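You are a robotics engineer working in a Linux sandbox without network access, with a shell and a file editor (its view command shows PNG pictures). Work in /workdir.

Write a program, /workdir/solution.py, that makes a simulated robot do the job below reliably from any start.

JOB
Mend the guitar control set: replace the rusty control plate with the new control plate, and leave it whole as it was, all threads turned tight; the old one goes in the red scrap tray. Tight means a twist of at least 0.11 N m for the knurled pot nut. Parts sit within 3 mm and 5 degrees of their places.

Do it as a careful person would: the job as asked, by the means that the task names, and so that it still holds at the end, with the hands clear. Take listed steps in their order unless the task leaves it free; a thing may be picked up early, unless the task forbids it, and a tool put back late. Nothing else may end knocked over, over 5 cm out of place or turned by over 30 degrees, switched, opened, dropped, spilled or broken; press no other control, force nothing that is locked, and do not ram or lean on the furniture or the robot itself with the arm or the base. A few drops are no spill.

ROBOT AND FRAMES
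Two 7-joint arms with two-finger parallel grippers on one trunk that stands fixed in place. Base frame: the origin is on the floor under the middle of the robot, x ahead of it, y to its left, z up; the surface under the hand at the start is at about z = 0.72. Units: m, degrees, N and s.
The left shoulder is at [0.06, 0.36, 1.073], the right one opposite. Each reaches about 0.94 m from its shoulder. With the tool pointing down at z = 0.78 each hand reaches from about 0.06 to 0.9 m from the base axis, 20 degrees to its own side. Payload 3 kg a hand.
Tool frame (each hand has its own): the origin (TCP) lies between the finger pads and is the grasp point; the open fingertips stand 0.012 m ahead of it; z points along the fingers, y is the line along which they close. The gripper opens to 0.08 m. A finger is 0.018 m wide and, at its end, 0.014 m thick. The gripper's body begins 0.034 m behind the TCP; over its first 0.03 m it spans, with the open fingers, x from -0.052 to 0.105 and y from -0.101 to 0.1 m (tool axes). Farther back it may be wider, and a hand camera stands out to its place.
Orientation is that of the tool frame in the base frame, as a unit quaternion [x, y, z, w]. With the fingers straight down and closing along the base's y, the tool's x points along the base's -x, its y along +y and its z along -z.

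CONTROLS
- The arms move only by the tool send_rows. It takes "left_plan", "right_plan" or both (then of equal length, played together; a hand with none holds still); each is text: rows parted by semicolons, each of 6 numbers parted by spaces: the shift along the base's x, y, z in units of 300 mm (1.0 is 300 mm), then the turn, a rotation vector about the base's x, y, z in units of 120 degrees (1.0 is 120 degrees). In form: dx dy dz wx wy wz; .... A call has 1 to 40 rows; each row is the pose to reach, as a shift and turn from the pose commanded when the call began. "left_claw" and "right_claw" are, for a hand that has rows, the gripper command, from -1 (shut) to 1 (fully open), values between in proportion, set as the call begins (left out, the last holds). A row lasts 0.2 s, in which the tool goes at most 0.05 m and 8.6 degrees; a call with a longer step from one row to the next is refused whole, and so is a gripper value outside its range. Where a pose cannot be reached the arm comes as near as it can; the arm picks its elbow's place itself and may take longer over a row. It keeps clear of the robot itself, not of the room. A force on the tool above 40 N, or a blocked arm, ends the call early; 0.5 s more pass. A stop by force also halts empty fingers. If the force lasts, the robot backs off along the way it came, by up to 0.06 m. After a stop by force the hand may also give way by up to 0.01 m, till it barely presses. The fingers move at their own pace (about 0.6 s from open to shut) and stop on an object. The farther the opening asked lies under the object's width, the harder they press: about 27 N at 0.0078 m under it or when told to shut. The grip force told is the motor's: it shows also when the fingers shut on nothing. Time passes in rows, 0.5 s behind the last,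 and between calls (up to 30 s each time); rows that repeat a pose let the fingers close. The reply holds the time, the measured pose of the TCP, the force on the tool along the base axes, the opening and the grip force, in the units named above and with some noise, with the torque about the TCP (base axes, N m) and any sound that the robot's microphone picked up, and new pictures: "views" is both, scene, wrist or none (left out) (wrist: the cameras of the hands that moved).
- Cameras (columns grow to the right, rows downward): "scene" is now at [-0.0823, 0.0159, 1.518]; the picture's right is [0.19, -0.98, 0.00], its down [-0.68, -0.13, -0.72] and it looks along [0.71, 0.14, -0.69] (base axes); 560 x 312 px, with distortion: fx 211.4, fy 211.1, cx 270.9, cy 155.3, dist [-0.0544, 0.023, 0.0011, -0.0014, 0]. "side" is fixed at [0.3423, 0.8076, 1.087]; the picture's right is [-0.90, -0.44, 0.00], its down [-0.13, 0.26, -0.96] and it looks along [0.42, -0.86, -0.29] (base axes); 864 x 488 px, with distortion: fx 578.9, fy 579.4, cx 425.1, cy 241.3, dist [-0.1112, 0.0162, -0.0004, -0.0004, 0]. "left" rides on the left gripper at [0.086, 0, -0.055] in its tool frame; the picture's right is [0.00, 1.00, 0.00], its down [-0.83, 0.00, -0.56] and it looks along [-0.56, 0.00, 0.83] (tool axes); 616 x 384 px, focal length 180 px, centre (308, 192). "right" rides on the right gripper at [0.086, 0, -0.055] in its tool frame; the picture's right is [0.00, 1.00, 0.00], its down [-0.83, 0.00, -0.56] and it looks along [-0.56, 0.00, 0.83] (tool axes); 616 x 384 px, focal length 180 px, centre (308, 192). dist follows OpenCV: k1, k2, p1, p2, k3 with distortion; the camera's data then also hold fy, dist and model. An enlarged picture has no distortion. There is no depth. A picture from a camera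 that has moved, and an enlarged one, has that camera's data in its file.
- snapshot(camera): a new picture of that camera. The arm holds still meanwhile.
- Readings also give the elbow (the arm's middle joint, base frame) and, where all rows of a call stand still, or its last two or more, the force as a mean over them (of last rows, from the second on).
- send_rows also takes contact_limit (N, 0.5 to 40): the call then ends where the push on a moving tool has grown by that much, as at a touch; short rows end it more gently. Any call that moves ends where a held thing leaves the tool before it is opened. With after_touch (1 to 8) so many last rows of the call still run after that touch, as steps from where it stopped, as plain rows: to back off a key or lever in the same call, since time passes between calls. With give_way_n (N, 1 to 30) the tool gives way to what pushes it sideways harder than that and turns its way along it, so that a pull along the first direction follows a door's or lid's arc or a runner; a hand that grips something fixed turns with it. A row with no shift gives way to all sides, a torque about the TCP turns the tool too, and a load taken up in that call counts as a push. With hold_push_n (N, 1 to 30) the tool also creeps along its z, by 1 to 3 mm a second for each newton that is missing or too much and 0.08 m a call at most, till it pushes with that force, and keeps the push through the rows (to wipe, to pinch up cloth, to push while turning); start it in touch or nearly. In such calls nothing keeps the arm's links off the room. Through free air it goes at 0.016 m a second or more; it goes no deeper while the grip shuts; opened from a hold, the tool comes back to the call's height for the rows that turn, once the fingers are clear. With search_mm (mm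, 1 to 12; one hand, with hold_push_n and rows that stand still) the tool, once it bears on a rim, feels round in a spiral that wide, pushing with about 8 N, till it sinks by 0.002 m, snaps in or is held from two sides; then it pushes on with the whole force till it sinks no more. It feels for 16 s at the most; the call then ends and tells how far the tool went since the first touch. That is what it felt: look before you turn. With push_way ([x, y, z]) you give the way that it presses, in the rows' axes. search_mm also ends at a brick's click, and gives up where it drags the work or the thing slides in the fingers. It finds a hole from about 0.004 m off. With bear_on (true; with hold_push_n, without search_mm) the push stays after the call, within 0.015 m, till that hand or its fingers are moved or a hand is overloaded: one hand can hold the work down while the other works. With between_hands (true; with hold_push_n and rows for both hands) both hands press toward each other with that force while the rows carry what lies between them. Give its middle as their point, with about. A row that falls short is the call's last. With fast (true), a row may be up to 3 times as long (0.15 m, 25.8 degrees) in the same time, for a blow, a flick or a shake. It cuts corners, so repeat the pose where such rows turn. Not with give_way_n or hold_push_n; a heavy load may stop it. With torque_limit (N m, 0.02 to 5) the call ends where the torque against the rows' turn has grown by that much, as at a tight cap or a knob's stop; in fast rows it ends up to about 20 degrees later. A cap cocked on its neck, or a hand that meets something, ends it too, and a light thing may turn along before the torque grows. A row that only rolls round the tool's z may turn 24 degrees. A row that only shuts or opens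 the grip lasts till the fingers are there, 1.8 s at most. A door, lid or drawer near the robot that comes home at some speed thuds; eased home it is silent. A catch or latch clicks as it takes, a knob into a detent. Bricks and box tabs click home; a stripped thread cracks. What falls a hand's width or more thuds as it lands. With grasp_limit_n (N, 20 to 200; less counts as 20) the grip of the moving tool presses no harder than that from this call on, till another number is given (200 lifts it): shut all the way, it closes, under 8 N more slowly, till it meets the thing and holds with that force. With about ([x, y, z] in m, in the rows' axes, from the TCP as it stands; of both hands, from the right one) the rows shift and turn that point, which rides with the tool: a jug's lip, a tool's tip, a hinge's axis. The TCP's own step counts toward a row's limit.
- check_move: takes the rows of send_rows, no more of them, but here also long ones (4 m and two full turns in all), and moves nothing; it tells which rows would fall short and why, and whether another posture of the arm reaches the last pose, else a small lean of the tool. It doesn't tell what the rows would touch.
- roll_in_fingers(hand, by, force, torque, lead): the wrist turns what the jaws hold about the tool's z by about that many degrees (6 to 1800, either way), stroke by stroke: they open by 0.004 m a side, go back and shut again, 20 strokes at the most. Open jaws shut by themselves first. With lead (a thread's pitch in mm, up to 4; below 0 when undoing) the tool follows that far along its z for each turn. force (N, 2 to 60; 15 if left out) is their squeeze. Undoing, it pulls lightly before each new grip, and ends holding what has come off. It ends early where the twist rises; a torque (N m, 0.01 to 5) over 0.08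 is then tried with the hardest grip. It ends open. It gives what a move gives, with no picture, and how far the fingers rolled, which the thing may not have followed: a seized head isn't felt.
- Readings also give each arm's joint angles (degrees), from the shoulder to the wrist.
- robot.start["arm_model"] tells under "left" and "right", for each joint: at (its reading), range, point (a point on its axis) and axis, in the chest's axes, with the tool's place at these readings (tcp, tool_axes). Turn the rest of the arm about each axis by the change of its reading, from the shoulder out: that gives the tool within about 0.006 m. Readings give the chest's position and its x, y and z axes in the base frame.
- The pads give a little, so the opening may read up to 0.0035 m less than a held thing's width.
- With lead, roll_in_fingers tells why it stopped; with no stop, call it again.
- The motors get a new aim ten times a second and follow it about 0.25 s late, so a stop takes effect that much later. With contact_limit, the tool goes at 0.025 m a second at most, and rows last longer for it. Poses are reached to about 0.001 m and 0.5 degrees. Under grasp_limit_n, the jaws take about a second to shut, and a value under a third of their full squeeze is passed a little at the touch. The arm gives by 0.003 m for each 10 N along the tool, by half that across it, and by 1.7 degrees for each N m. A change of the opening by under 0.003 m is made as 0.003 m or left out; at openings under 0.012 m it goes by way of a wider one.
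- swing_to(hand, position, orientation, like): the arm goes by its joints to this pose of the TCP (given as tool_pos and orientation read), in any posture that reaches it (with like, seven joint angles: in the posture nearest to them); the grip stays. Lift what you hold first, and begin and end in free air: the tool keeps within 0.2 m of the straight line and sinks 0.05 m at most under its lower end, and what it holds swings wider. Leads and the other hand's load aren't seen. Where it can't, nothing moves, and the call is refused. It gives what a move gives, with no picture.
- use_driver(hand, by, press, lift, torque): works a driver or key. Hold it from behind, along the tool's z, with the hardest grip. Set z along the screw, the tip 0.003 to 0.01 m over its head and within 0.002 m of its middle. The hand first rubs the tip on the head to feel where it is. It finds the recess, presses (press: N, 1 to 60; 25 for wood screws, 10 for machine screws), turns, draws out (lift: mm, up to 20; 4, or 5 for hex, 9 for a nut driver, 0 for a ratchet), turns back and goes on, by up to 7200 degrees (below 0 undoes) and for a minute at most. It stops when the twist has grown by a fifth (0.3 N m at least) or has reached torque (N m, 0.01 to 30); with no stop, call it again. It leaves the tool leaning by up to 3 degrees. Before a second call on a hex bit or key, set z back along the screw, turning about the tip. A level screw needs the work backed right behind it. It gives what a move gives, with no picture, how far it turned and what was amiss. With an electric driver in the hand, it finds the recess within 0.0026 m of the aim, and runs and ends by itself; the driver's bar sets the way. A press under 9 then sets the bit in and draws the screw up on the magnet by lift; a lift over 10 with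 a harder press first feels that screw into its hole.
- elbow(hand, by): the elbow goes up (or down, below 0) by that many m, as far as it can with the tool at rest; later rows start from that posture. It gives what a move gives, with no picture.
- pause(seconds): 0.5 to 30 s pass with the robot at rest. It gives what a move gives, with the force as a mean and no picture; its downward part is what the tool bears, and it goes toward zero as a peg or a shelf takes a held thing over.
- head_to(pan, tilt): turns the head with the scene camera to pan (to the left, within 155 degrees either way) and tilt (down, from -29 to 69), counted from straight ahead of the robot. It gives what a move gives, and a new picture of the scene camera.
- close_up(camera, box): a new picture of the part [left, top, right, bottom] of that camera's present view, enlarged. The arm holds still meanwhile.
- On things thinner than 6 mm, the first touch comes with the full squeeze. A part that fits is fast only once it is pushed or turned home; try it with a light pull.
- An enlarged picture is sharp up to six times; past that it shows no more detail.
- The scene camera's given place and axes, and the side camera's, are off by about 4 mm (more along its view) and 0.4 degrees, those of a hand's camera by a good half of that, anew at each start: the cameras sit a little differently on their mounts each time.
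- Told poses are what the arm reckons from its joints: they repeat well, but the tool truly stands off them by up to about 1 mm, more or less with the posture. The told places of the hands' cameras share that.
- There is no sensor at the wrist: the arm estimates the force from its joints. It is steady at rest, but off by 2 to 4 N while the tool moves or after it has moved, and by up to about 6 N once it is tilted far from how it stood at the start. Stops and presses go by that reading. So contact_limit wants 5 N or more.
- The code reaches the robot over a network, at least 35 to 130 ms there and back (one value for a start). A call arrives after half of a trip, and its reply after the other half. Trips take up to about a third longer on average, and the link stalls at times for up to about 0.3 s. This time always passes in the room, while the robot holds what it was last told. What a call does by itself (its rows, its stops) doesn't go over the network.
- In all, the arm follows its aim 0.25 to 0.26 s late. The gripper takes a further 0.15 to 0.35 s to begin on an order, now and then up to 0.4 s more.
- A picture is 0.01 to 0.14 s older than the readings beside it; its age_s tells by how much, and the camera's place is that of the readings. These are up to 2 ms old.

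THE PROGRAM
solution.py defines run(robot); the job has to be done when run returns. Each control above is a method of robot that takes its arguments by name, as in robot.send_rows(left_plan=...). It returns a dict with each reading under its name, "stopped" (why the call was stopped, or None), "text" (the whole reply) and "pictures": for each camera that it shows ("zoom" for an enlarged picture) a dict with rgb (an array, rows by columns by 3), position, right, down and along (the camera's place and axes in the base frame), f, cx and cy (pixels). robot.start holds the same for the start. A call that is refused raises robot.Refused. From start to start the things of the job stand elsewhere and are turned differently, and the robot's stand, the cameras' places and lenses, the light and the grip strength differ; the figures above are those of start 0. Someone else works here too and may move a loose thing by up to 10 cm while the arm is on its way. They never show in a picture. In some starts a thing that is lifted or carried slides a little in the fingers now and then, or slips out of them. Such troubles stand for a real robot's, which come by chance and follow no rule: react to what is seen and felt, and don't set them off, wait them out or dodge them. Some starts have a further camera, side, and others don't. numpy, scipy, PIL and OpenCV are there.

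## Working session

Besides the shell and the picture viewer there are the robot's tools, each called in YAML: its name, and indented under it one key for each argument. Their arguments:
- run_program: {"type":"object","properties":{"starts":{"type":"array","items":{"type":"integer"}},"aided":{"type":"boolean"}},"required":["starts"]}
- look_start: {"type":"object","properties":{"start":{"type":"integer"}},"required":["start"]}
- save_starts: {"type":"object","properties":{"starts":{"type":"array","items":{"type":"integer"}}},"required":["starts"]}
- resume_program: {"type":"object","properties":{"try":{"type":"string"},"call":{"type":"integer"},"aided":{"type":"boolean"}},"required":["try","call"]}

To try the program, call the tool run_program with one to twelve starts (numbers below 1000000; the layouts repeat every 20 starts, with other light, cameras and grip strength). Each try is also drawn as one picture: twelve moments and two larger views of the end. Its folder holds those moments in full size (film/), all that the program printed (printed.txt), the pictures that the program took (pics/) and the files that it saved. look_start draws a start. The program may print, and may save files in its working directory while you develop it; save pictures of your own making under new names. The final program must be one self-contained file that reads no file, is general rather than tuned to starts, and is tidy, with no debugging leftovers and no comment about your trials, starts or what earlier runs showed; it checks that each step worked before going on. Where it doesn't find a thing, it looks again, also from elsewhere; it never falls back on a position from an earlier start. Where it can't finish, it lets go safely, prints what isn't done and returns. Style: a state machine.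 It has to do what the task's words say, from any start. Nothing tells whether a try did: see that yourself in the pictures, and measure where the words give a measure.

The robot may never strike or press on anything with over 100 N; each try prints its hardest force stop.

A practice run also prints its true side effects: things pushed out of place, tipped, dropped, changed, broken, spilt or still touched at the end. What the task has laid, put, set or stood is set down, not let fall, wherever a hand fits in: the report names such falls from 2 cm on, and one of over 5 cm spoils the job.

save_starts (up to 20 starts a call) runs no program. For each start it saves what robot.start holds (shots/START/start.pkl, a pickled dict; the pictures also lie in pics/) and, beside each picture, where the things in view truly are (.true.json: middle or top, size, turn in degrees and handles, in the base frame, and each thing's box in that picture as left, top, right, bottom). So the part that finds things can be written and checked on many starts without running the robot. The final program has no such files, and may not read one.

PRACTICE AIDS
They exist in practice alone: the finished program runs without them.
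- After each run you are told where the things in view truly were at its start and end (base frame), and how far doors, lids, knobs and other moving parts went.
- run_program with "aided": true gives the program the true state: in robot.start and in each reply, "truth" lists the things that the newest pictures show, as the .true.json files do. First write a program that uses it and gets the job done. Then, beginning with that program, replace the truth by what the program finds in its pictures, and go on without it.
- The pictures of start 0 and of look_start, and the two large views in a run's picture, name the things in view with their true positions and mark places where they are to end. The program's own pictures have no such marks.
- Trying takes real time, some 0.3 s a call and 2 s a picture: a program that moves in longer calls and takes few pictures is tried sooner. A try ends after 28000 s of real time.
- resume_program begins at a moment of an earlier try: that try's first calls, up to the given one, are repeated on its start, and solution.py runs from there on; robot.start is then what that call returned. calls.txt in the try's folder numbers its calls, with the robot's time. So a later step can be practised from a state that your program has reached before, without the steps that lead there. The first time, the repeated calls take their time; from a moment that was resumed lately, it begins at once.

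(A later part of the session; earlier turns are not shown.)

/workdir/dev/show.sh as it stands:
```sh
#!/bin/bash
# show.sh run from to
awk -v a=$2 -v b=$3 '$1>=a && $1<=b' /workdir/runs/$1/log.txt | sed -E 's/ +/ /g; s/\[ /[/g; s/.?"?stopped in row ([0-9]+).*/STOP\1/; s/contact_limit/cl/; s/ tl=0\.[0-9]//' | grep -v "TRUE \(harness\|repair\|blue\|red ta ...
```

```bash
cd /workdir/runs; grep "==\|!!" 057_start137/log.txt | tail -42; N=$(grep "!! SETBACK pick_up" 057_start137/log.txt | tail -6 | head -1| awk '{print $1}'); /workdir/dev/show.sh 057_start137 $((N-12)) $((N+45)) 190
```

```text
 254  443.5 == find new plate
 260  454.5 == pick_up new plate
 273  482.5 == fit_plate new plate
 284  500.1 !! SETBACK fit_plate the new plate does not pass the shafts
 284  500.1 == recover new plate
 286  503.3 == fit_plate new plate
 304  532.8 == pick_up outer nut
 317  558.6 == start_nut outer nut
 333  585.5 == tighten_nut outer nut
 395  690.0 == pick_up middle nut
 410  717.6 == start_nut middle nut
 428  746.7 == tighten_nut middle nut
 494  855.5 == pick_up outer knob
 507  876.5 == park outer knob
 510  879.8 !! SETBACK park the left hand was stopped on its way
 510  879.8 == recover outer knob
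 513  884.9 == find outer knob
 519  892.3 == pick_up outer knob
 529  911.8 == park outer knob
 540  930.0 == pick_up outer knob
 556  960.3 == fit_knob outer knob
 566  976.3 == press_knob outer knob
 573  987.6 == pick_up middle knob
 587 1013.2 !! SETBACK pick_up the middle knob is not in the fingers
 587 1013.2 == recover middle knob
 590 1017.8 == find middle knob
 596 1024.6 == pick_up middle knob
 609 1041.9 !! SETBACK pick_up the middle knob is not in the fingers
 609 1041.9 == recover middle knob
 611 1046.2 == pick_up middle knob
 624 1062.6 !! SETBACK pick_up the middle knob is not in the fingers
 624 1062.6 == recover middle knob
 626 1066.9 == pick_up middle knob
 633 1076.9 !! SETBACK pick_up the left hand was stopped on its way
 633 1076.9 == recover middle knob
 635 1081.2 == pick_up middle knob
 640 1088.6 !! SETBACK pick_up the left hand was stopped on its way
 640 1088.6 == recover middle knob
 642 1093.0 == pick_up middle knob
 653 1106.9 !! SETBACK pick_up the middle knob is not in the fingers
 653 1106.9 == give_up middle knob
 653 1106.9 == recover 
 575 992.9 r 14 [-164. -409.9 124.5 0. 0. -1. ] o=80 -> [419.9 -449.6 1000.1] h=-0.1 w=79.9 g=0.1 F=[-0.7, -1.1, 0.7] Mz=0.02 
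 576 994.3 l 1 [0. 0. 0. 0. 0. 0.] o=28 -> [419.9 450.5 999.6] h=0.2 w=28.5 g=0.1 F=[0.3, -1.4, 1.2] Mz=-0.06 
 577 997.9 l 15 [106.3 -434.9 -173.6 0.5 -20. 0.6] -> [525.5 15.3 826.5] h=0.8 tl=20.0 w=28.5 g=0.0 F=[2.6, -2.7, -1.9] Mz=0.04 
 578 1000.3 l 4 [0.7 0.3 -33.5 -0.2 0. -0.1] {'cl': 12} -> [526.9 16.1 792.5] h=0.8 tl=20.0 w=28.5 g=0.1 F=[2.3, -3.0, -1.5] Mz=0.35 
 579 1000.3 fit KNOB [579] q=0.83 [531.9 16.8 729. 0. 0. -3.6] d [0.7 1.2 0. 0. 0. -2.9] 
 580 1001.7 l 3 [0. 0.9 0. -0.2 0. -3. ] -> [526.3 16.7 792.8] h=-2.3 tl=20.1 w=28.5 g=0.1 F=[0.4, -3.1, -1.0] Mz=0.14 
 581 1003.0 l 3 [0.6 0.3 -0.3 0.2 0.1 0.2] -> [527.6 16.9 791.9] h=-2.3 tl=20.1 w=28.5 g=0.1 F=[0.2, -2.2, -1.8] Mz=0.13 
 582 1006.0 l 11 [-0.7 0.1 -41.9 0.2 0.1 0.2] {'cl': 9} -> [526.5 17.3 750.6] h=-1.8 tl=20.0 w=28.5 g=0.1 F=[1.3, -2.1, -0.5] Mz=0.18 
 583 1008.6 l 15 [0. 0. -15. 0. 0. 0.] {'cl': 5} -> [526.8 16.9 743.4] h=-1.8 tl=20.0 w=28.5 g=0.1 F=[2.0, -2.6, 0.9] Mz=0.24 STOP10
 584 1009.5 l 1 [0. 0. 0.8 0. 0. 0. ] -> [526.8 16.9 744.3] h=-1.8 tl=20.0 w=28.5 g=0.1 F=[2.2, -3.0, -1.1] Mz=0.15 
 585 1009.5 fit KNOB [585] q=0.76 [531.2 16.8 729. 0. 0. 1.9] d [-0.7 -0. 0. 0. 0. 5.6] 
 586 1010.9 l 1 [0. 0. 0. 0. 0. 0.] o=0 {'grasp_limit_n': 200} -> [526.8 16.9 744.2] h=-1.8 tl=20.0 w=18.9 g=24.1 F=[2.4, -3.4, -0.9] Mz=0.2 
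 587 1013.2 l 9 [0. 0. 35. 0. 0. 0.] {'cl': 20} -> [526.1 16.9 778.8] h=-1.8 tl=20.0 w=0.0 g=16.7 F=[1.6, -4.1, -1.5] Mz=-0.02 [STOP9
 587 1013.2 !! SETBACK pick_up the middle knob is not in the fingers
 587 1013.2 == recover middle knob
 588 1014.1 l 1 [0. 0. 0. 0. 0. 0.] -> [526.1 16.9 778.8] h=-1.8 tl=20.0 w=0.0 g=16.5 F=[1.5, -4.1, -1.4] Mz=-0.02 
 589 1015.1 l 1 [0. 0. 0. 0. 0. 0.] o=10 -> [526.1 16.9 778.8] h=-1.8 tl=20.0 w=10.0 g=0.1 F=[1.7, -3.9, -1.5] Mz=-0.01 
 590 1017.8 l 10 [0. 0. 47.2 0. 0. 0. ] -> [526. 17.1 826.7] h=-1.8 tl=20.0 w=10.0 g=0.1 F=[0.3, -1.6, -0.6] Mz=-0.03 
 590 1017.8 == find middle knob
 590 1017.8 - search middle knob 
 591 1019.4 l 5 [-35.5 -0.8 77.3 0.3 20. 2.6] -> [490.7 16.4 903.3] h=0.9 w=10.0 g=0.0 F=[1.8, -2.6, -0.1] Mz=-0.06 
 592 1019.4 cand [592] ['0.60 [530.5 37.8 729. 0. ]', '0.23 [539.5 153.3 729. 0. ]', '0.21 [475. 60.3 729. 0. ]']
 593 1021.0 l 4 [39.8 21.4 -54.3 0.2 -0.2 -0.2] -> [530.3 37.9 849.1] h=0.5 w=10.0 g=0.1 F=[1.1, -2.3, 1.1] Mz=-0.05 
 595 1024.6 l 14 [0.2 -0.1 -0.1 0.3 0.3 -89.7] -> [531.2 37.3 848.9] h=-89.0 w=10.0 g=0.1 F=[2.0, -1.1, -0.7] Mz=0.02 
 596 1024.6 fit KNOB [594, 596] q=0.93 [535.3 28.8 738.7 90. 0. -170.8] d [4.8 -9. 9.7 90. 0. -170.8] 
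 596 1024.6 == pick_up middle knob
 597 1026.5 l 1 [0. 0. 0. 0. 0. 0.] o=28 -> [530.7 37.5 848.8] h=-88.9 w=28.1 g=0.1 F=[1.8, -1.0, -0.5] Mz=0.02 
 598 1028.0 l 4 [3.3 -0.8 -22.8 -5.1 -0.4 8.1] -> [533.9 37.1 826.3] h=-81.1 tl=5.1 w=28.1 g=0.0 F=[0.3, -2.3, 1.4] Mz=0.05 
 599 1030.3 l 4 [0.1 -0.4 -31.6 0. 0.1 0.3] {'cl': 12} -> [534.2 36.9 794.2] h=-80.7 tl=5.0 w=28.1 g=0.0 F=[0.7, -1.9, -0.7] Mz=0.13 
 600 1030.3 fit KNOB [600] q=0.81 [537.4 30.4 738.7 90. 0. -161.4] d [2. 1.6 0. 0. 0. 9.4] 
 601 1031.9 l 4 [0.6 1.1 0. -0. -0. 9.4] -> [535.1 37.5 794.6] h=-71.6 tl=5.1 w=28.1 g=0.1 F=[1.3, -2.6, -0.5] Mz=-0.1 
 602 1033.1 l 3 [-0.3 0.5 -0.4 0.1 0. 0.2] -> [535. 37.5 794.6] h=-71.1 tl=5.1 w=28.1 g=0.0 F=[1.0, -1.0, 0.4] Mz=-0.17 
 603 1036.0 l 11 [-0.2 0.5 -42.9 0.1 0. -0.3] {'cl': 9} -> [533.2 37.9 754.1] h=-71.7 tl=5.0 w=27.4 g=0.0 F=[-3.6, -1.7, 6.0] Mz=0.18 
 604 1037.2 l 15 [0. 0. -15. 0. 0. 0.] {'cl': 5} -> [533.1 37.5 754.5] h=-71.6 tl=5.0 w=27.4 g=0.1 F=[-0.9, -2.8, 4.7] Mz=0.04 STOP3
 605 1038.0 l 1 [0. 0. 0.8 0. 0. 0. ] -> [533.3 38.3 754.6] h=-71.7 tl=4.9 w=27.4 g=0.2 F=[-2.4, -1.8, 2.6] Mz=0.07 
 606 1039.3 l 3 [1.5 -0.3 0. -0.2 0.2 0.3] -> [533.5 38.1 754.8] h=-71.1 tl=4.8 w=27.0 g=0.1 F=[-4.5, -1.0, 3.6] Mz=0.09 
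 607 1040.5 l 3 [1.3 -0.1 -0.2 -0.1 -0.1 -0.3] -> [535.1 38.1 755. ] h=-71.0 tl=4.9 w=26.6 g=0.0 F=[-6.3, 0.3, 5.6] Mz=0.06 
 608 1040.5 fit KNOB [608] q=0.91 [535. 30.7 738.7 90. 0. -172.1] d [-2.3 0.3 0. 0. 0. -10.8] 
 609 1041.9 l 1 [0. 0. 0. 0. 0. 0.] o=0 {'grasp_limit_n': 200} -> [538.5 37.4 760.1] h=-71.4 tl=4.9 w=0.0 g=18.2 F=[0.9, -0.3, 1.6] Mz=0.09 [STOP1
 609 1041.9 !! SETBACK pick_up the middle knob is not in the fingers
 609 1041.9 == recover middle knob
 610 1042.8 l 1 [0. 0. 0. 0. 0. 0.] -> [538.4 37.4 760.1] h=-71.4 tl=4.9 w=0.0 g=18.7 F=[1.0, -0.4, 0.8] Mz=0.08 
 611 1046.2 l 14 [0. 0. 65.9 0. 0. 0. ] -> [538.7 37.7 825.7] h=-71.4 tl=5.0 w=0.0 g=18.6 F=[1.8, -2.3, 0.3] Mz=-0.18 
 611 1046.2 == pick_up middle knob
 612 1047.5 l 1 [0. 0. 0. 0. 0. 0.] o=28 -> [538.7 37.6 825.7] h=-71.4 tl=5.0 w=28.1 g=0.0 F=[1.9, -2.3, 0.6] Mz=-0.16 
 613 1048.9 l 4 [-5.9 8.9 0.3 0. -0.1 -10.7] -> [532.5 46.3 825.6] h=-82.3 tl=5.0 w=28.1 g=0.2 F=[1.3, -1.3, 0.7] Mz=-0.07 
 614 1051.2 l 4 [0.3 0.2 -30.9 0. -0. 0.1] {'cl': 12} -> [532.4 46.7 794.6] h=-82.3 tl=5.0 w=28.1 g=0.0 F=[0.8, -3.3, 0.9] Mz=0.12 
 615 1051.2 fit KNOB [615] q=0.84 [538.3 29.6 738.7 90. 0. -166.1] d [3.3 -1.1 0. 0. 0. 6. ] 
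 616 1052.6 l 3 [2. -1.5 0.1 0. -0. 6.2] {'cl': 12} -> [534.9 44.9 795.1] h=-75.9 tl=5.1 w=28.1 g=0.1 F=[2.4, -2.0, -0.9] Mz=-0.12 
 617 1053.9 l 3 [-0.5 0.3 0. 0.1 0. -0.2] -> [534.9 45. 795. ] h=-75.9 tl=5.1 w=28.1 g=0.2 F=[2.2, -1.9, -1.0] Mz=-0.1 
 618 1056.7 l 11 [-0.5 0.2 -43.3 0.1 0. -0.2] {'cl': 9} -> [534.1 45.2 752.7] h=-76.3 tl=5.0 w=28.1 g=0.4 F=[0.0, -2.1, 1.3] Mz=0.02 
 619 1058.0 l 15 [0. 0. -15. 0. 0. 0.] {'cl': 5} -> [533.9 45.5 752.7] h=-76.3 tl=4.8 w=28.1 g=0.0 F=[-0.5, -2.6, -0.3] Mz=0.17 STOP4
 620 1058.9 l 1 [0. 0. 0.8 0. 0. 0. ] -> [533.8 45.5 753.7] h=-76.3 tl=4.9 w=28.1 g=0.0 F=[-0.5, -3.7, -0.9] Mz=0.18 
 621 1060.1 l 3 [0.6 -0.3 0. -0.1 0. 0.2] -> [533.9 45.6 753.7] h=-76.3 tl=4.9 w=28.1 g=0.1 F=[-0.1, -3.9, -0.9] Mz=0.17 
 622 1061.4 l 3 [0.5 -0.4 0. -0.1 0. 0.2] -> [535.1 44.6 753.9] h=-75.9 tl=4.9 w=27.8 g=0.0 F=[0.7, -1.6, 0.9] Mz=0.08 
 623 1061.4 fit KNOB [623] q=0.87 [538.4 30. 738.7 90. 0. -165.7] d [0.2 0.4 0. 0. 0. 0.4] 
 624 1062.6 l 1 [0. 0. 0. 0. 0. 0.] o=0 {'grasp_limit_n': 200} -> [536. 43.8 758.9] h=-75.9 tl=5.0 w=0.0 g=18.5 F=[0.5, -0.8, 11.1] Mz=-0.17 
 624 1062.6 !! SETBACK pick_up the middle knob is not in the fingers
 624 1062.6 == recover middle knob
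 625 1063.4 l 1 [0. 0. 0. 0. 0. 0.] -> [535.9 43.8 758.9] h=-75.9 tl=5.0 w=0.0 g=18.7 F=[0.4, -0.4, 11.9] Mz=-0.15 
 626 1066.9 l 14 [0. 0. 67.1 0. 0. 0. ] -> [535.1 45. 820.6] h=-75.9 tl=4.9 w=0.0 g=18.5 F=[1.4, -0.1, -0.8] Mz=-0.14 
 626 1066.9 == pick_up middle knob
 627 1068.1 l 1 [0. 0. 0. 0. 0. 0.] o=28 -> [535.2 44.9 820.6] h=-75.9 tl=4.9 w=28.1 g=0.1 F=[1.4, -0.2, -1.1] Mz=-0.15 
 628 1069.4 l 3 [0. 0. 5.4 -0. 0. 0. ] -> [535.1 45.1 826.2] h=-75.9 tl=4.9 w=28.1 g=0.1 F=[1.6, -0.8, -0.9] Mz=-0.22 
 629 1070.6 l 3 [3.3 -15.1 -0.2 -0.1 0. 0.2] -> [537.9 29.9 826. ] h=-75.9 tl=4.9 w=28.1 g=0.1 F=[0.1, -0.8, -0.3] Mz=-0.01 
 630 1072.9 l 4 [0.5 0.1 -31.3 -0.1 0. 0.2] {'cl': 12} -> [538.6 30. 794.7] h=-75.9 tl=4.9 w=28.1 g=0.1 F=[1.9, -2.3, 1.4] Mz=0.0 
 631 1072.9 fit KNOB [631] q=0.94 [538.7 28.8 738.7 90. 0. -168.6] d [0.2 -1.2 0. 0. 0. -3. ] 
 632 1074.3 l 3 [0.1 -1.2 0. -0.1 0. -2.8] -> [538.9 29.2 794.8] h=-78.3 tl=5.4 w=28.1 g=0.0 F=[-0.6, -1.2, 0.1] Mz=0.16 
```

run_program:
  starts: [220,223,227,235,226,221,222,224,233,239]

```text
start 220: the program ran to its end; ended at 1538 s after 1081 calls; force stops 0; side effects: none; picture: runs/058_start220/film.png
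truly, at the start (base frame, m): new control plate middle [0.695, 0.315, 0.739], turned -90.0 degrees; knurled pot nut middle [0.735, 0.116, 0.775], turned -90.0 degrees; knurled control knob middle [0.735, 0.116, 0.79], turned -90.0 degrees; knurled pot nut middle [0.735, 0.062, 0.775], turned -90.0 degrees; knurled control knob middle [0.735, 0.062, 0.79], turned -90.0 degrees; rusty control plate middle [0.735, 0.12, 0.771], turned -90.0 degrees; scrap tray top [0.745, -0.08, 0.733], turned -90.0 degrees; red scrap tray middle [0.745, -0.08, 0.74], turned -90.0 degrees; harness holder middle [0.735, 0.12, 0.761], turned -90.0 degrees; repair parts board middle [0.745, 0.12, 0.729], turned -90.0 degrees; blue flannel middle [0.88, -0.301, 0.737], its own corners [[0.85, -0.228, 0.721], [0.806, -0.328, 0.722], [0.903, -0.397, 0.727], [0.954, -0.221, 0.723]], 30% lying open
truly, at the end (base frame, m): new control plate middle [0.737, 0.121, 0.771], turned -93.0 degrees; knurled pot nut middle [0.736, 0.117, 0.775], turned 110.0 degrees; knurled control knob middle [0.736, 0.117, 0.79], turned -67.0 degrees; knurled pot nut middle [0.734, 0.063, 0.775], turned -1.0 degrees; knurled control knob middle [0.734, 0.063, 0.79], turned -88.0 degrees; rusty control plate middle [0.746, -0.079, 0.734], turned 180.0 degrees; scrap tray top [0.746, -0.08, 0.733], turned -90.0 degrees
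! 492 tighten_nut the outer nut does not get tight
! 897 tighten_nut the middle nut does not get tight
The new plate is on, the nuts are tight, the knobs are fast and the rusty plate is in the tray.
calls 1081 t 1537.9 cpu 23

start 223: the program ran to its end; ended at 880 s after 533 calls; force stops 0; side effects: none; picture: runs/058_start223/film.png
truly, at the start (base frame, m): new control plate middle [0.695, 0.165, 0.739], turned -90.0 degrees; knurled pot nut middle [0.735, -0.034, 0.775], turned -90.0 degrees; knurled control knob middle [0.735, -0.034, 0.79], turned -90.0 degrees; knurled pot nut middle [0.735, -0.088, 0.775], turned -90.0 degrees; knurled control knob middle [0.735, -0.088, 0.79], turned -90.0 degrees; rusty control plate middle [0.735, -0.03, 0.771], turned -90.0 degrees; scrap tray top [0.745, -0.23, 0.733], turned -90.0 degrees; red scrap tray middle [0.745, -0.23, 0.74], turned -90.0 degrees; blue flannel middle [0.88, -0.451, 0.737], its own corners [[0.85, -0.378, 0.721], [0.806, -0.479, 0.722], [0.903, -0.547, 0.727], [0.954, -0.371, 0.723]], 30% lying open; harness holder middle [0.735, -0.03, 0.761], turned -90.0 degrees; repair parts board middle [0.745, -0.03, 0.729], turned -90.0 degrees
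truly, at the end (base frame, m): new control plate middle [0.735, -0.031, 0.771], turned -90.0 degrees; knurled pot nut middle [0.736, -0.034, 0.775], turned 140.0 degrees; knurled control knob middle [0.736, -0.034, 0.79], turned -90.0 degrees; knurled pot nut middle [0.736, -0.088, 0.775], turned -110.0 degrees; knurled control knob middle [0.736, -0.088, 0.79], turned -87.0 degrees; rusty control plate middle [0.743, -0.23, 0.734], turned 180.0 degrees; scrap tray top [0.745, -0.23, 0.733], turned -90.0 degrees
The new plate is on, the nuts are tight, the knobs are fast and the rusty plate is in the tray.
calls 533 t 880.3 cpu 20

start 227: the program ran to its end; ended at 2472 s after 1682 calls; force stops 0; side effects: none; picture: runs/058_start227/film.png
truly, at the start (base frame, m): new control plate middle [0.695, 0.265, 0.739], turned -90.0 degrees; knurled pot nut middle [0.735, 0.066, 0.775], turned -90.0 degrees; knurled control knob middle [0.735, 0.066, 0.79], turned -90.0 degrees; knurled pot nut middle [0.735, 0.012, 0.775], turned -90.0 degrees; knurled control knob middle [0.735, 0.012, 0.79], turned -90.0 degrees; rusty control plate middle [0.735, 0.07, 0.771], turned -90.0 degrees; scrap tray top [0.745, -0.13, 0.733], turned -90.0 degrees; red scrap tray middle [0.745, -0.13, 0.74], turned -90.0 degrees; harness holder middle [0.735, 0.07, 0.761], turned -90.0 degrees; repair parts board middle [0.745, 0.07, 0.729], turned -90.0 degrees
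truly, at the end (base frame, m): new control plate middle [0.734, 0.07, 0.771], turned -93.0 degrees; knurled pot nut middle [0.734, 0.067, 0.775], turned 129.0 degrees; knurled control knob middle [0.734, 0.067, 0.79], turned -90.0 degrees; knurled pot nut middle [0.732, 0.013, 0.775], turned 134.0 degrees; knurled control knob middle [0.732, 0.013, 0.79], turned -47.0 degrees; rusty control plate middle [0.74, -0.131, 0.734], turned 180.0 degrees; scrap tray top [0.745, -0.13, 0.733], turned -90.0 degrees
! 204 park the left hand was stopped on its way
! 599 tighten_nut the middle nut does not get tight
! 796 tighten_nut the middle nut does not get tight
! 1140 tighten_nut the middle nut does not get tight
! 1341 tighten_nut the middle nut does not get tight
The new plate is on, the nuts are tight, the knobs are fast and the rusty plate is in the tray.
calls 1682 t 2472.1 cpu 32

start 235: the program ran to its end; ended at 885 s after 541 calls; force stops 0; side effects: none; picture: runs/058_start235/film.png
truly, at the start (base frame, m): new control plate middle [0.695, 0.165, 0.739], turned -90.0 degrees; knurled pot nut middle [0.735, -0.034, 0.775], turned -90.0 degrees; knurled control knob middle [0.735, -0.034, 0.79], turned -90.0 degrees; knurled pot nut middle [0.735, -0.088, 0.775], turned -90.0 degrees; knurled control knob middle [0.735, -0.088, 0.79], turned -90.0 degrees; rusty control plate middle [0.735, -0.03, 0.771], turned -90.0 degrees; scrap tray top [0.745, -0.23, 0.733], turned -90.0 degrees; red scrap tray middle [0.745, -0.23, 0.74], turned -90.0 degrees; harness holder middle [0.735, -0.03, 0.761], turned -90.0 degrees; repair parts board middle [0.745, -0.03, 0.729], turned -90.0 degrees
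truly, at the end (base frame, m): new control plate middle [0.733, -0.033, 0.771], turned -91.0 degrees; knurled pot nut middle [0.734, -0.036, 0.775], turned -114.0 degrees; knurled control knob middle [0.734, -0.036, 0.79], turned -90.0 degrees; knurled pot nut middle [0.733, -0.09, 0.775], turned -117.0 degrees; knurled control knob middle [0.733, -0.09, 0.79], turned -89.0 degrees; rusty control plate middle [0.745, -0.23, 0.734], turned 179.0 degrees; scrap tray top [0.745, -0.23, 0.733], turned -90.0 degrees
! 372 start_nut the middle nut is not seen in the fingers
! 375 start_nut the middle nut is not seen in the fingers
The new plate is on, the nuts are tight, the knobs are fast and the rusty plate is in the tray.
calls 541 t 884.8 cpu 21

start 226: the program ran to its end; ended at 1095 s after 725 calls; force stops 0; side effects: none; picture: runs/058_start226/film.png
truly, at the start (base frame, m): new control plate middle [0.695, 0.215, 0.739], turned -90.0 degrees; knurled pot nut middle [0.735, 0.016, 0.775], turned -90.0 degrees; knurled control knob middle [0.735, 0.016, 0.79], turned -90.0 degrees; knurled pot nut middle [0.735, -0.038, 0.775], turned -90.0 degrees; knurled control knob middle [0.735, -0.038, 0.79], turned -90.0 degrees; rusty control plate middle [0.735, 0.02, 0.771], turned -90.0 degrees; scrap tray top [0.745, -0.18, 0.733], turned -90.0 degrees; red scrap tray middle [0.745, -0.18, 0.74], turned -90.0 degrees; harness holder middle [0.735, 0.02, 0.761], turned -90.0 degrees; repair parts board middle [0.745, 0.02, 0.729], turned -90.0 degrees; blue flannel middle [0.88, -0.401, 0.737], its own corners [[0.85, -0.328, 0.721], [0.806, -0.429, 0.722], [0.903, -0.497, 0.727], [0.954, -0.321, 0.723]], 30% lying open
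truly, at the end (base frame, m): new control plate middle [0.735, 0.02, 0.771], turned -92.0 degrees; knurled pot nut middle [0.735, 0.016, 0.775], turned -151.0 degrees; knurled control knob middle [0.735, 0.016, 0.79], turned -91.0 degrees; knurled pot nut middle [0.734, -0.038, 0.775], turned 176.0 degrees; knurled control knob middle [0.734, -0.038, 0.79], turned -93.0 degrees; rusty control plate middle [0.742, -0.18, 0.734], turned -180.0 degrees; scrap tray top [0.746, -0.18, 0.733], turned -90.0 degrees
! 481 tighten_nut the outer nut does not get tight
The new plate is on, the nuts are tight, the knobs are fast and the rusty plate is in the tray.
calls 725 t 1094.6 cpu 20

start 221: the program ran to its end; ended at 841 s after 500 calls; force stops 0; side effects: none; picture: runs/058_start221/film.png
truly, at the start (base frame, m): new control plate middle [0.645, 0.115, 0.739], turned -90.0 degrees; knurled pot nut middle [0.685, -0.084, 0.775], turned -90.0 degrees; knurled control knob middle [0.685, -0.084, 0.79], turned -90.0 degrees; knurled pot nut middle [0.685, -0.138, 0.775], turned -90.0 degrees; knurled control knob middle [0.685, -0.138, 0.79], turned -90.0 degrees; rusty control plate middle [0.685, -0.08, 0.771], turned -90.0 degrees; scrap tray top [0.695, -0.28, 0.733], turned -90.0 degrees; red scrap tray middle [0.695, -0.28, 0.74], turned -90.0 degrees; harness holder middle [0.685, -0.08, 0.761], turned -90.0 degrees; repair parts board middle [0.695, -0.08, 0.729], turned -90.0 degrees; blue flannel middle [0.83, -0.501, 0.737], its own corners [[0.8, -0.428, 0.721], [0.756, -0.529, 0.722], [0.853, -0.597, 0.727], [0.904, -0.421, 0.723]], 30% lying open; repair leaflet middle [0.925, -0.046, 0.853], turned -90.0 degrees
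truly, at the end (base frame, m): new control plate middle [0.684, -0.08, 0.771], turned -90.0 degrees; knurled pot nut middle [0.684, -0.084, 0.775], turned 136.0 degrees; knurled control knob middle [0.684, -0.084, 0.79], turned -91.0 degrees; knurled pot nut middle [0.684, -0.138, 0.775], turned -115.0 degrees; knurled control knob middle [0.684, -0.138, 0.79], turned -92.0 degrees; rusty control plate middle [0.695, -0.281, 0.734], turned 179.0 degrees; scrap tray top [0.695, -0.28, 0.733], turned -90.0 degrees; red scrap tray middle [0.695, -0.28, 0.74], turned -90.0 degrees
The new plate is on, the nuts are tight, the knobs are fast and the rusty plate is in the tray.
calls 500 t 841.3 cpu 19

start 222: the program ran to its end; ended at 868 s after 514 calls; force stops 0; side effects: none; picture: runs/058_start222/film.png
truly, at the start (base frame, m): new control plate middle [0.545, 0.165, 0.739], turned -90.0 degrees; knurled pot nut middle [0.585, -0.034, 0.775], turned -90.0 degrees; knurled control knob middle [0.585, -0.034, 0.79], turned -90.0 degrees; knurled pot nut middle [0.585, -0.088, 0.775], turned -90.0 degrees; knurled control knob middle [0.585, -0.088, 0.79], turned -90.0 degrees; rusty control plate middle [0.585, -0.03, 0.771], turned -90.0 degrees; scrap tray top [0.595, -0.23, 0.733], turned -90.0 degrees; red scrap tray middle [0.595, -0.23, 0.74], turned -90.0 degrees; harness holder middle [0.585, -0.03, 0.761], turned -90.0 degrees; repair parts board middle [0.595, -0.03, 0.729], turned -90.0 degrees; blue flannel middle [0.73, -0.451, 0.737], its own corners [[0.7, -0.378, 0.721], [0.656, -0.479, 0.722], [0.753, -0.547, 0.727], [0.804, -0.371, 0.723]], 30% lying open; repair leaflet middle [0.844, -0.12, 0.853], turned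 -89.0 degrees
truly, at the end (base frame, m): new control plate middle [0.584, -0.031, 0.771], turned -90.0 degrees; knurled pot nut middle [0.585, -0.034, 0.775], turned -110.0 degrees; knurled control knob middle [0.585, -0.034, 0.79], turned -92.0 degrees; knurled pot nut middle [0.584, -0.088, 0.775], turned -112.0 degrees; knurled control knob middle [0.584, -0.088, 0.79], turned -89.0 degrees; rusty control plate middle [0.596, -0.23, 0.734], turned 180.0 degrees; scrap tray top [0.595, -0.23, 0.733], turned -90.0 degrees; red scrap tray middle [0.595, -0.23, 0.74], turned -90.0 degrees; blue flannel middle [0.73, -0.451, 0.737], its own corners [[0.7, -0.378, 0.721], [0.656, -0.479, 0.722], [0.753, -0.547, 0.727], [0.804, -0.371, 0.723]], 30% lying open
The new plate is on, the nuts are tight, the knobs are fast and the rusty plate is in the tray.
calls 514 t 868.1 cpu 19

start 224: the program ran to its end; ended at 964 s after 578 calls; force stops 1, the hardest at 40 N; side effects: none; picture: runs/058_start224/film.png
truly, at the start (base frame, m): new control plate middle [0.545, 0.265, 0.739], turned -90.0 degrees; knurled pot nut middle [0.585, 0.066, 0.775], turned -90.0 degrees; knurled control knob middle [0.585, 0.066, 0.79], turned -90.0 degrees; knurled pot nut middle [0.585, 0.012, 0.775], turned -90.0 degrees; knurled control knob middle [0.585, 0.012, 0.79], turned -90.0 degrees; rusty control plate middle [0.585, 0.07, 0.771], turned -90.0 degrees; scrap tray top [0.595, -0.13, 0.733], turned -90.0 degrees; harness holder middle [0.585, 0.07, 0.761], turned -90.0 degrees; repair parts board middle [0.595, 0.07, 0.729], turned -90.0 degrees; red scrap tray middle [0.595, -0.13, 0.74], turned -90.0 degrees; blue flannel middle [0.73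, -0.351, 0.737], its own corners [[0.7, -0.278, 0.721], [0.656, -0.379, 0.722], [0.753, -0.447, 0.727], [0.804, -0.271, 0.723]], 30% lying open; repair leaflet middle [0.818, 0.002, 0.853], turned -90.0 degrees
truly, at the end (base frame, m): new control plate middle [0.584, 0.069, 0.771], turned -91.0 degrees; knurled pot nut middle [0.585, 0.066, 0.775], turned 125.0 degrees; knurled control knob middle [0.585, 0.066, 0.79], turned -90.0 degrees; knurled pot nut middle [0.584, 0.012, 0.775], turned -131.0 degrees; knurled control knob middle [0.584, 0.012, 0.79], turned -89.0 degrees; rusty control plate middle [0.595, -0.13, 0.734], turned -180.0 degrees; scrap tray top [0.596, -0.13, 0.733], turned -90.0 degrees; blue flannel middle [0.73, -0.351, 0.737], its own corners [[0.7, -0.278, 0.721], [0.656, -0.379, 0.722], [0.753, -0.447, 0.727], [0.804, -0.271, 0.723]], 30% lying open
! 344 tighten_nut the right hand was stopped as it turned
The new plate is on, the nuts are tight, the knobs are fast and the rusty plate is in the tray.
calls 578 t 963.8 cpu 20

start 233: the program ran to its end; ended at 863 s after 513 calls; force stops 0; side effects: none; picture: runs/058_start233/film.png
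truly, at the start (base frame, m): new control plate middle [0.645, 0.265, 0.739], turned -90.0 degrees; knurled pot nut middle [0.685, 0.066, 0.775], turned -90.0 degrees; knurled control knob middle [0.685, 0.066, 0.79], turned -90.0 degrees; knurled pot nut middle [0.685, 0.012, 0.775], turned -90.0 degrees; knurled control knob middle [0.685, 0.012, 0.79], turned -90.0 degrees; rusty control plate middle [0.685, 0.07, 0.771], turned -90.0 degrees; scrap tray top [0.695, -0.13, 0.733], turned -90.0 degrees; red scrap tray middle [0.695, -0.13, 0.74], turned -90.0 degrees; blue flannel middle [0.83, -0.351, 0.737], its own corners [[0.8, -0.278, 0.721], [0.756, -0.379, 0.722], [0.853, -0.447, 0.727], [0.904, -0.271, 0.723]], 30% lying open; harness holder middle [0.685, 0.07, 0.761], turned -90.0 degrees; repair parts board middle [0.695, 0.07, 0.729], turned -90.0 degrees
truly, at the end (base frame, m): new control plate middle [0.684, 0.07, 0.771], turned -90.0 degrees; knurled pot nut middle [0.685, 0.065, 0.775], turned 128.0 degrees; knurled control knob middle [0.685, 0.065, 0.79], turned -88.0 degrees; knurled pot nut middle [0.684, 0.011, 0.775], turned 127.0 degrees; knurled control knob middle [0.684, 0.011, 0.79], turned -90.0 degrees; rusty control plate middle [0.695, -0.131, 0.734], turned -180.0 degrees; scrap tray top [0.696, -0.13, 0.733], turned -90.0 degrees
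The new plate is on, the nuts are tight, the knobs are fast and the rusty plate is in the tray.
calls 513 t 862.8 cpu 20

start 239: the program ran to its end; ended at 952 s after 577 calls; force stops 0; side effects: none; picture: runs/058_start239/film.png
truly, at the start (base frame, m): new control plate middle [0.645, 0.165, 0.739], turned -90.0 degrees; knurled pot nut middle [0.685, -0.034, 0.775], turned -90.0 degrees; knurled control knob middle [0.685, -0.034, 0.79], turned -90.0 degrees; knurled pot nut middle [0.685, -0.088, 0.775], turned -90.0 degrees; knurled control knob middle [0.685, -0.088, 0.79], turned -90.0 degrees; rusty control plate middle [0.685, -0.03, 0.771], turned -90.0 degrees; scrap tray top [0.695, -0.23, 0.733], turned -90.0 degrees; harness holder middle [0.685, -0.03, 0.761], turned -90.0 degrees; red scrap tray middle [0.695, -0.23, 0.74], turned -90.0 degrees; repair parts board middle [0.695, -0.03, 0.729], turned -90.0 degrees; repair leaflet middle [0.954, -0.001, 0.853], turned -91.0 degrees; blue flannel middle [0.83, -0.451, 0.737], its own corners [[0.8, -0.378, 0.721], [0.756, -0.479, 0.722], [0.853, -0.547, 0.727], [0.904, -0.371, 0.723]], 30% lying open
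truly, at the end (base frame, m): new control plate middle [0.687, -0.029, 0.771], turned -91.0 degrees; knurled pot nut middle [0.686, -0.033, 0.775], turned -130.0 degrees; knurled control knob middle [0.686, -0.033, 0.79], turned -91.0 degrees; knurled pot nut middle [0.686, -0.087, 0.775], turned -168.0 degrees; knurled control knob middle [0.686, -0.087, 0.79], turned -87.0 degrees; rusty control plate middle [0.695, -0.23, 0.734], turned 179.0 degrees; scrap tray top [0.696, -0.23, 0.733], turned -90.0 degrees; red scrap tray middle [0.696, -0.23, 0.74], turned -90.0 degrees
The new plate is on, the nuts are tight, the knobs are fast and the rusty plate is in the tray.
calls 577 t 952.1 cpu 20
```

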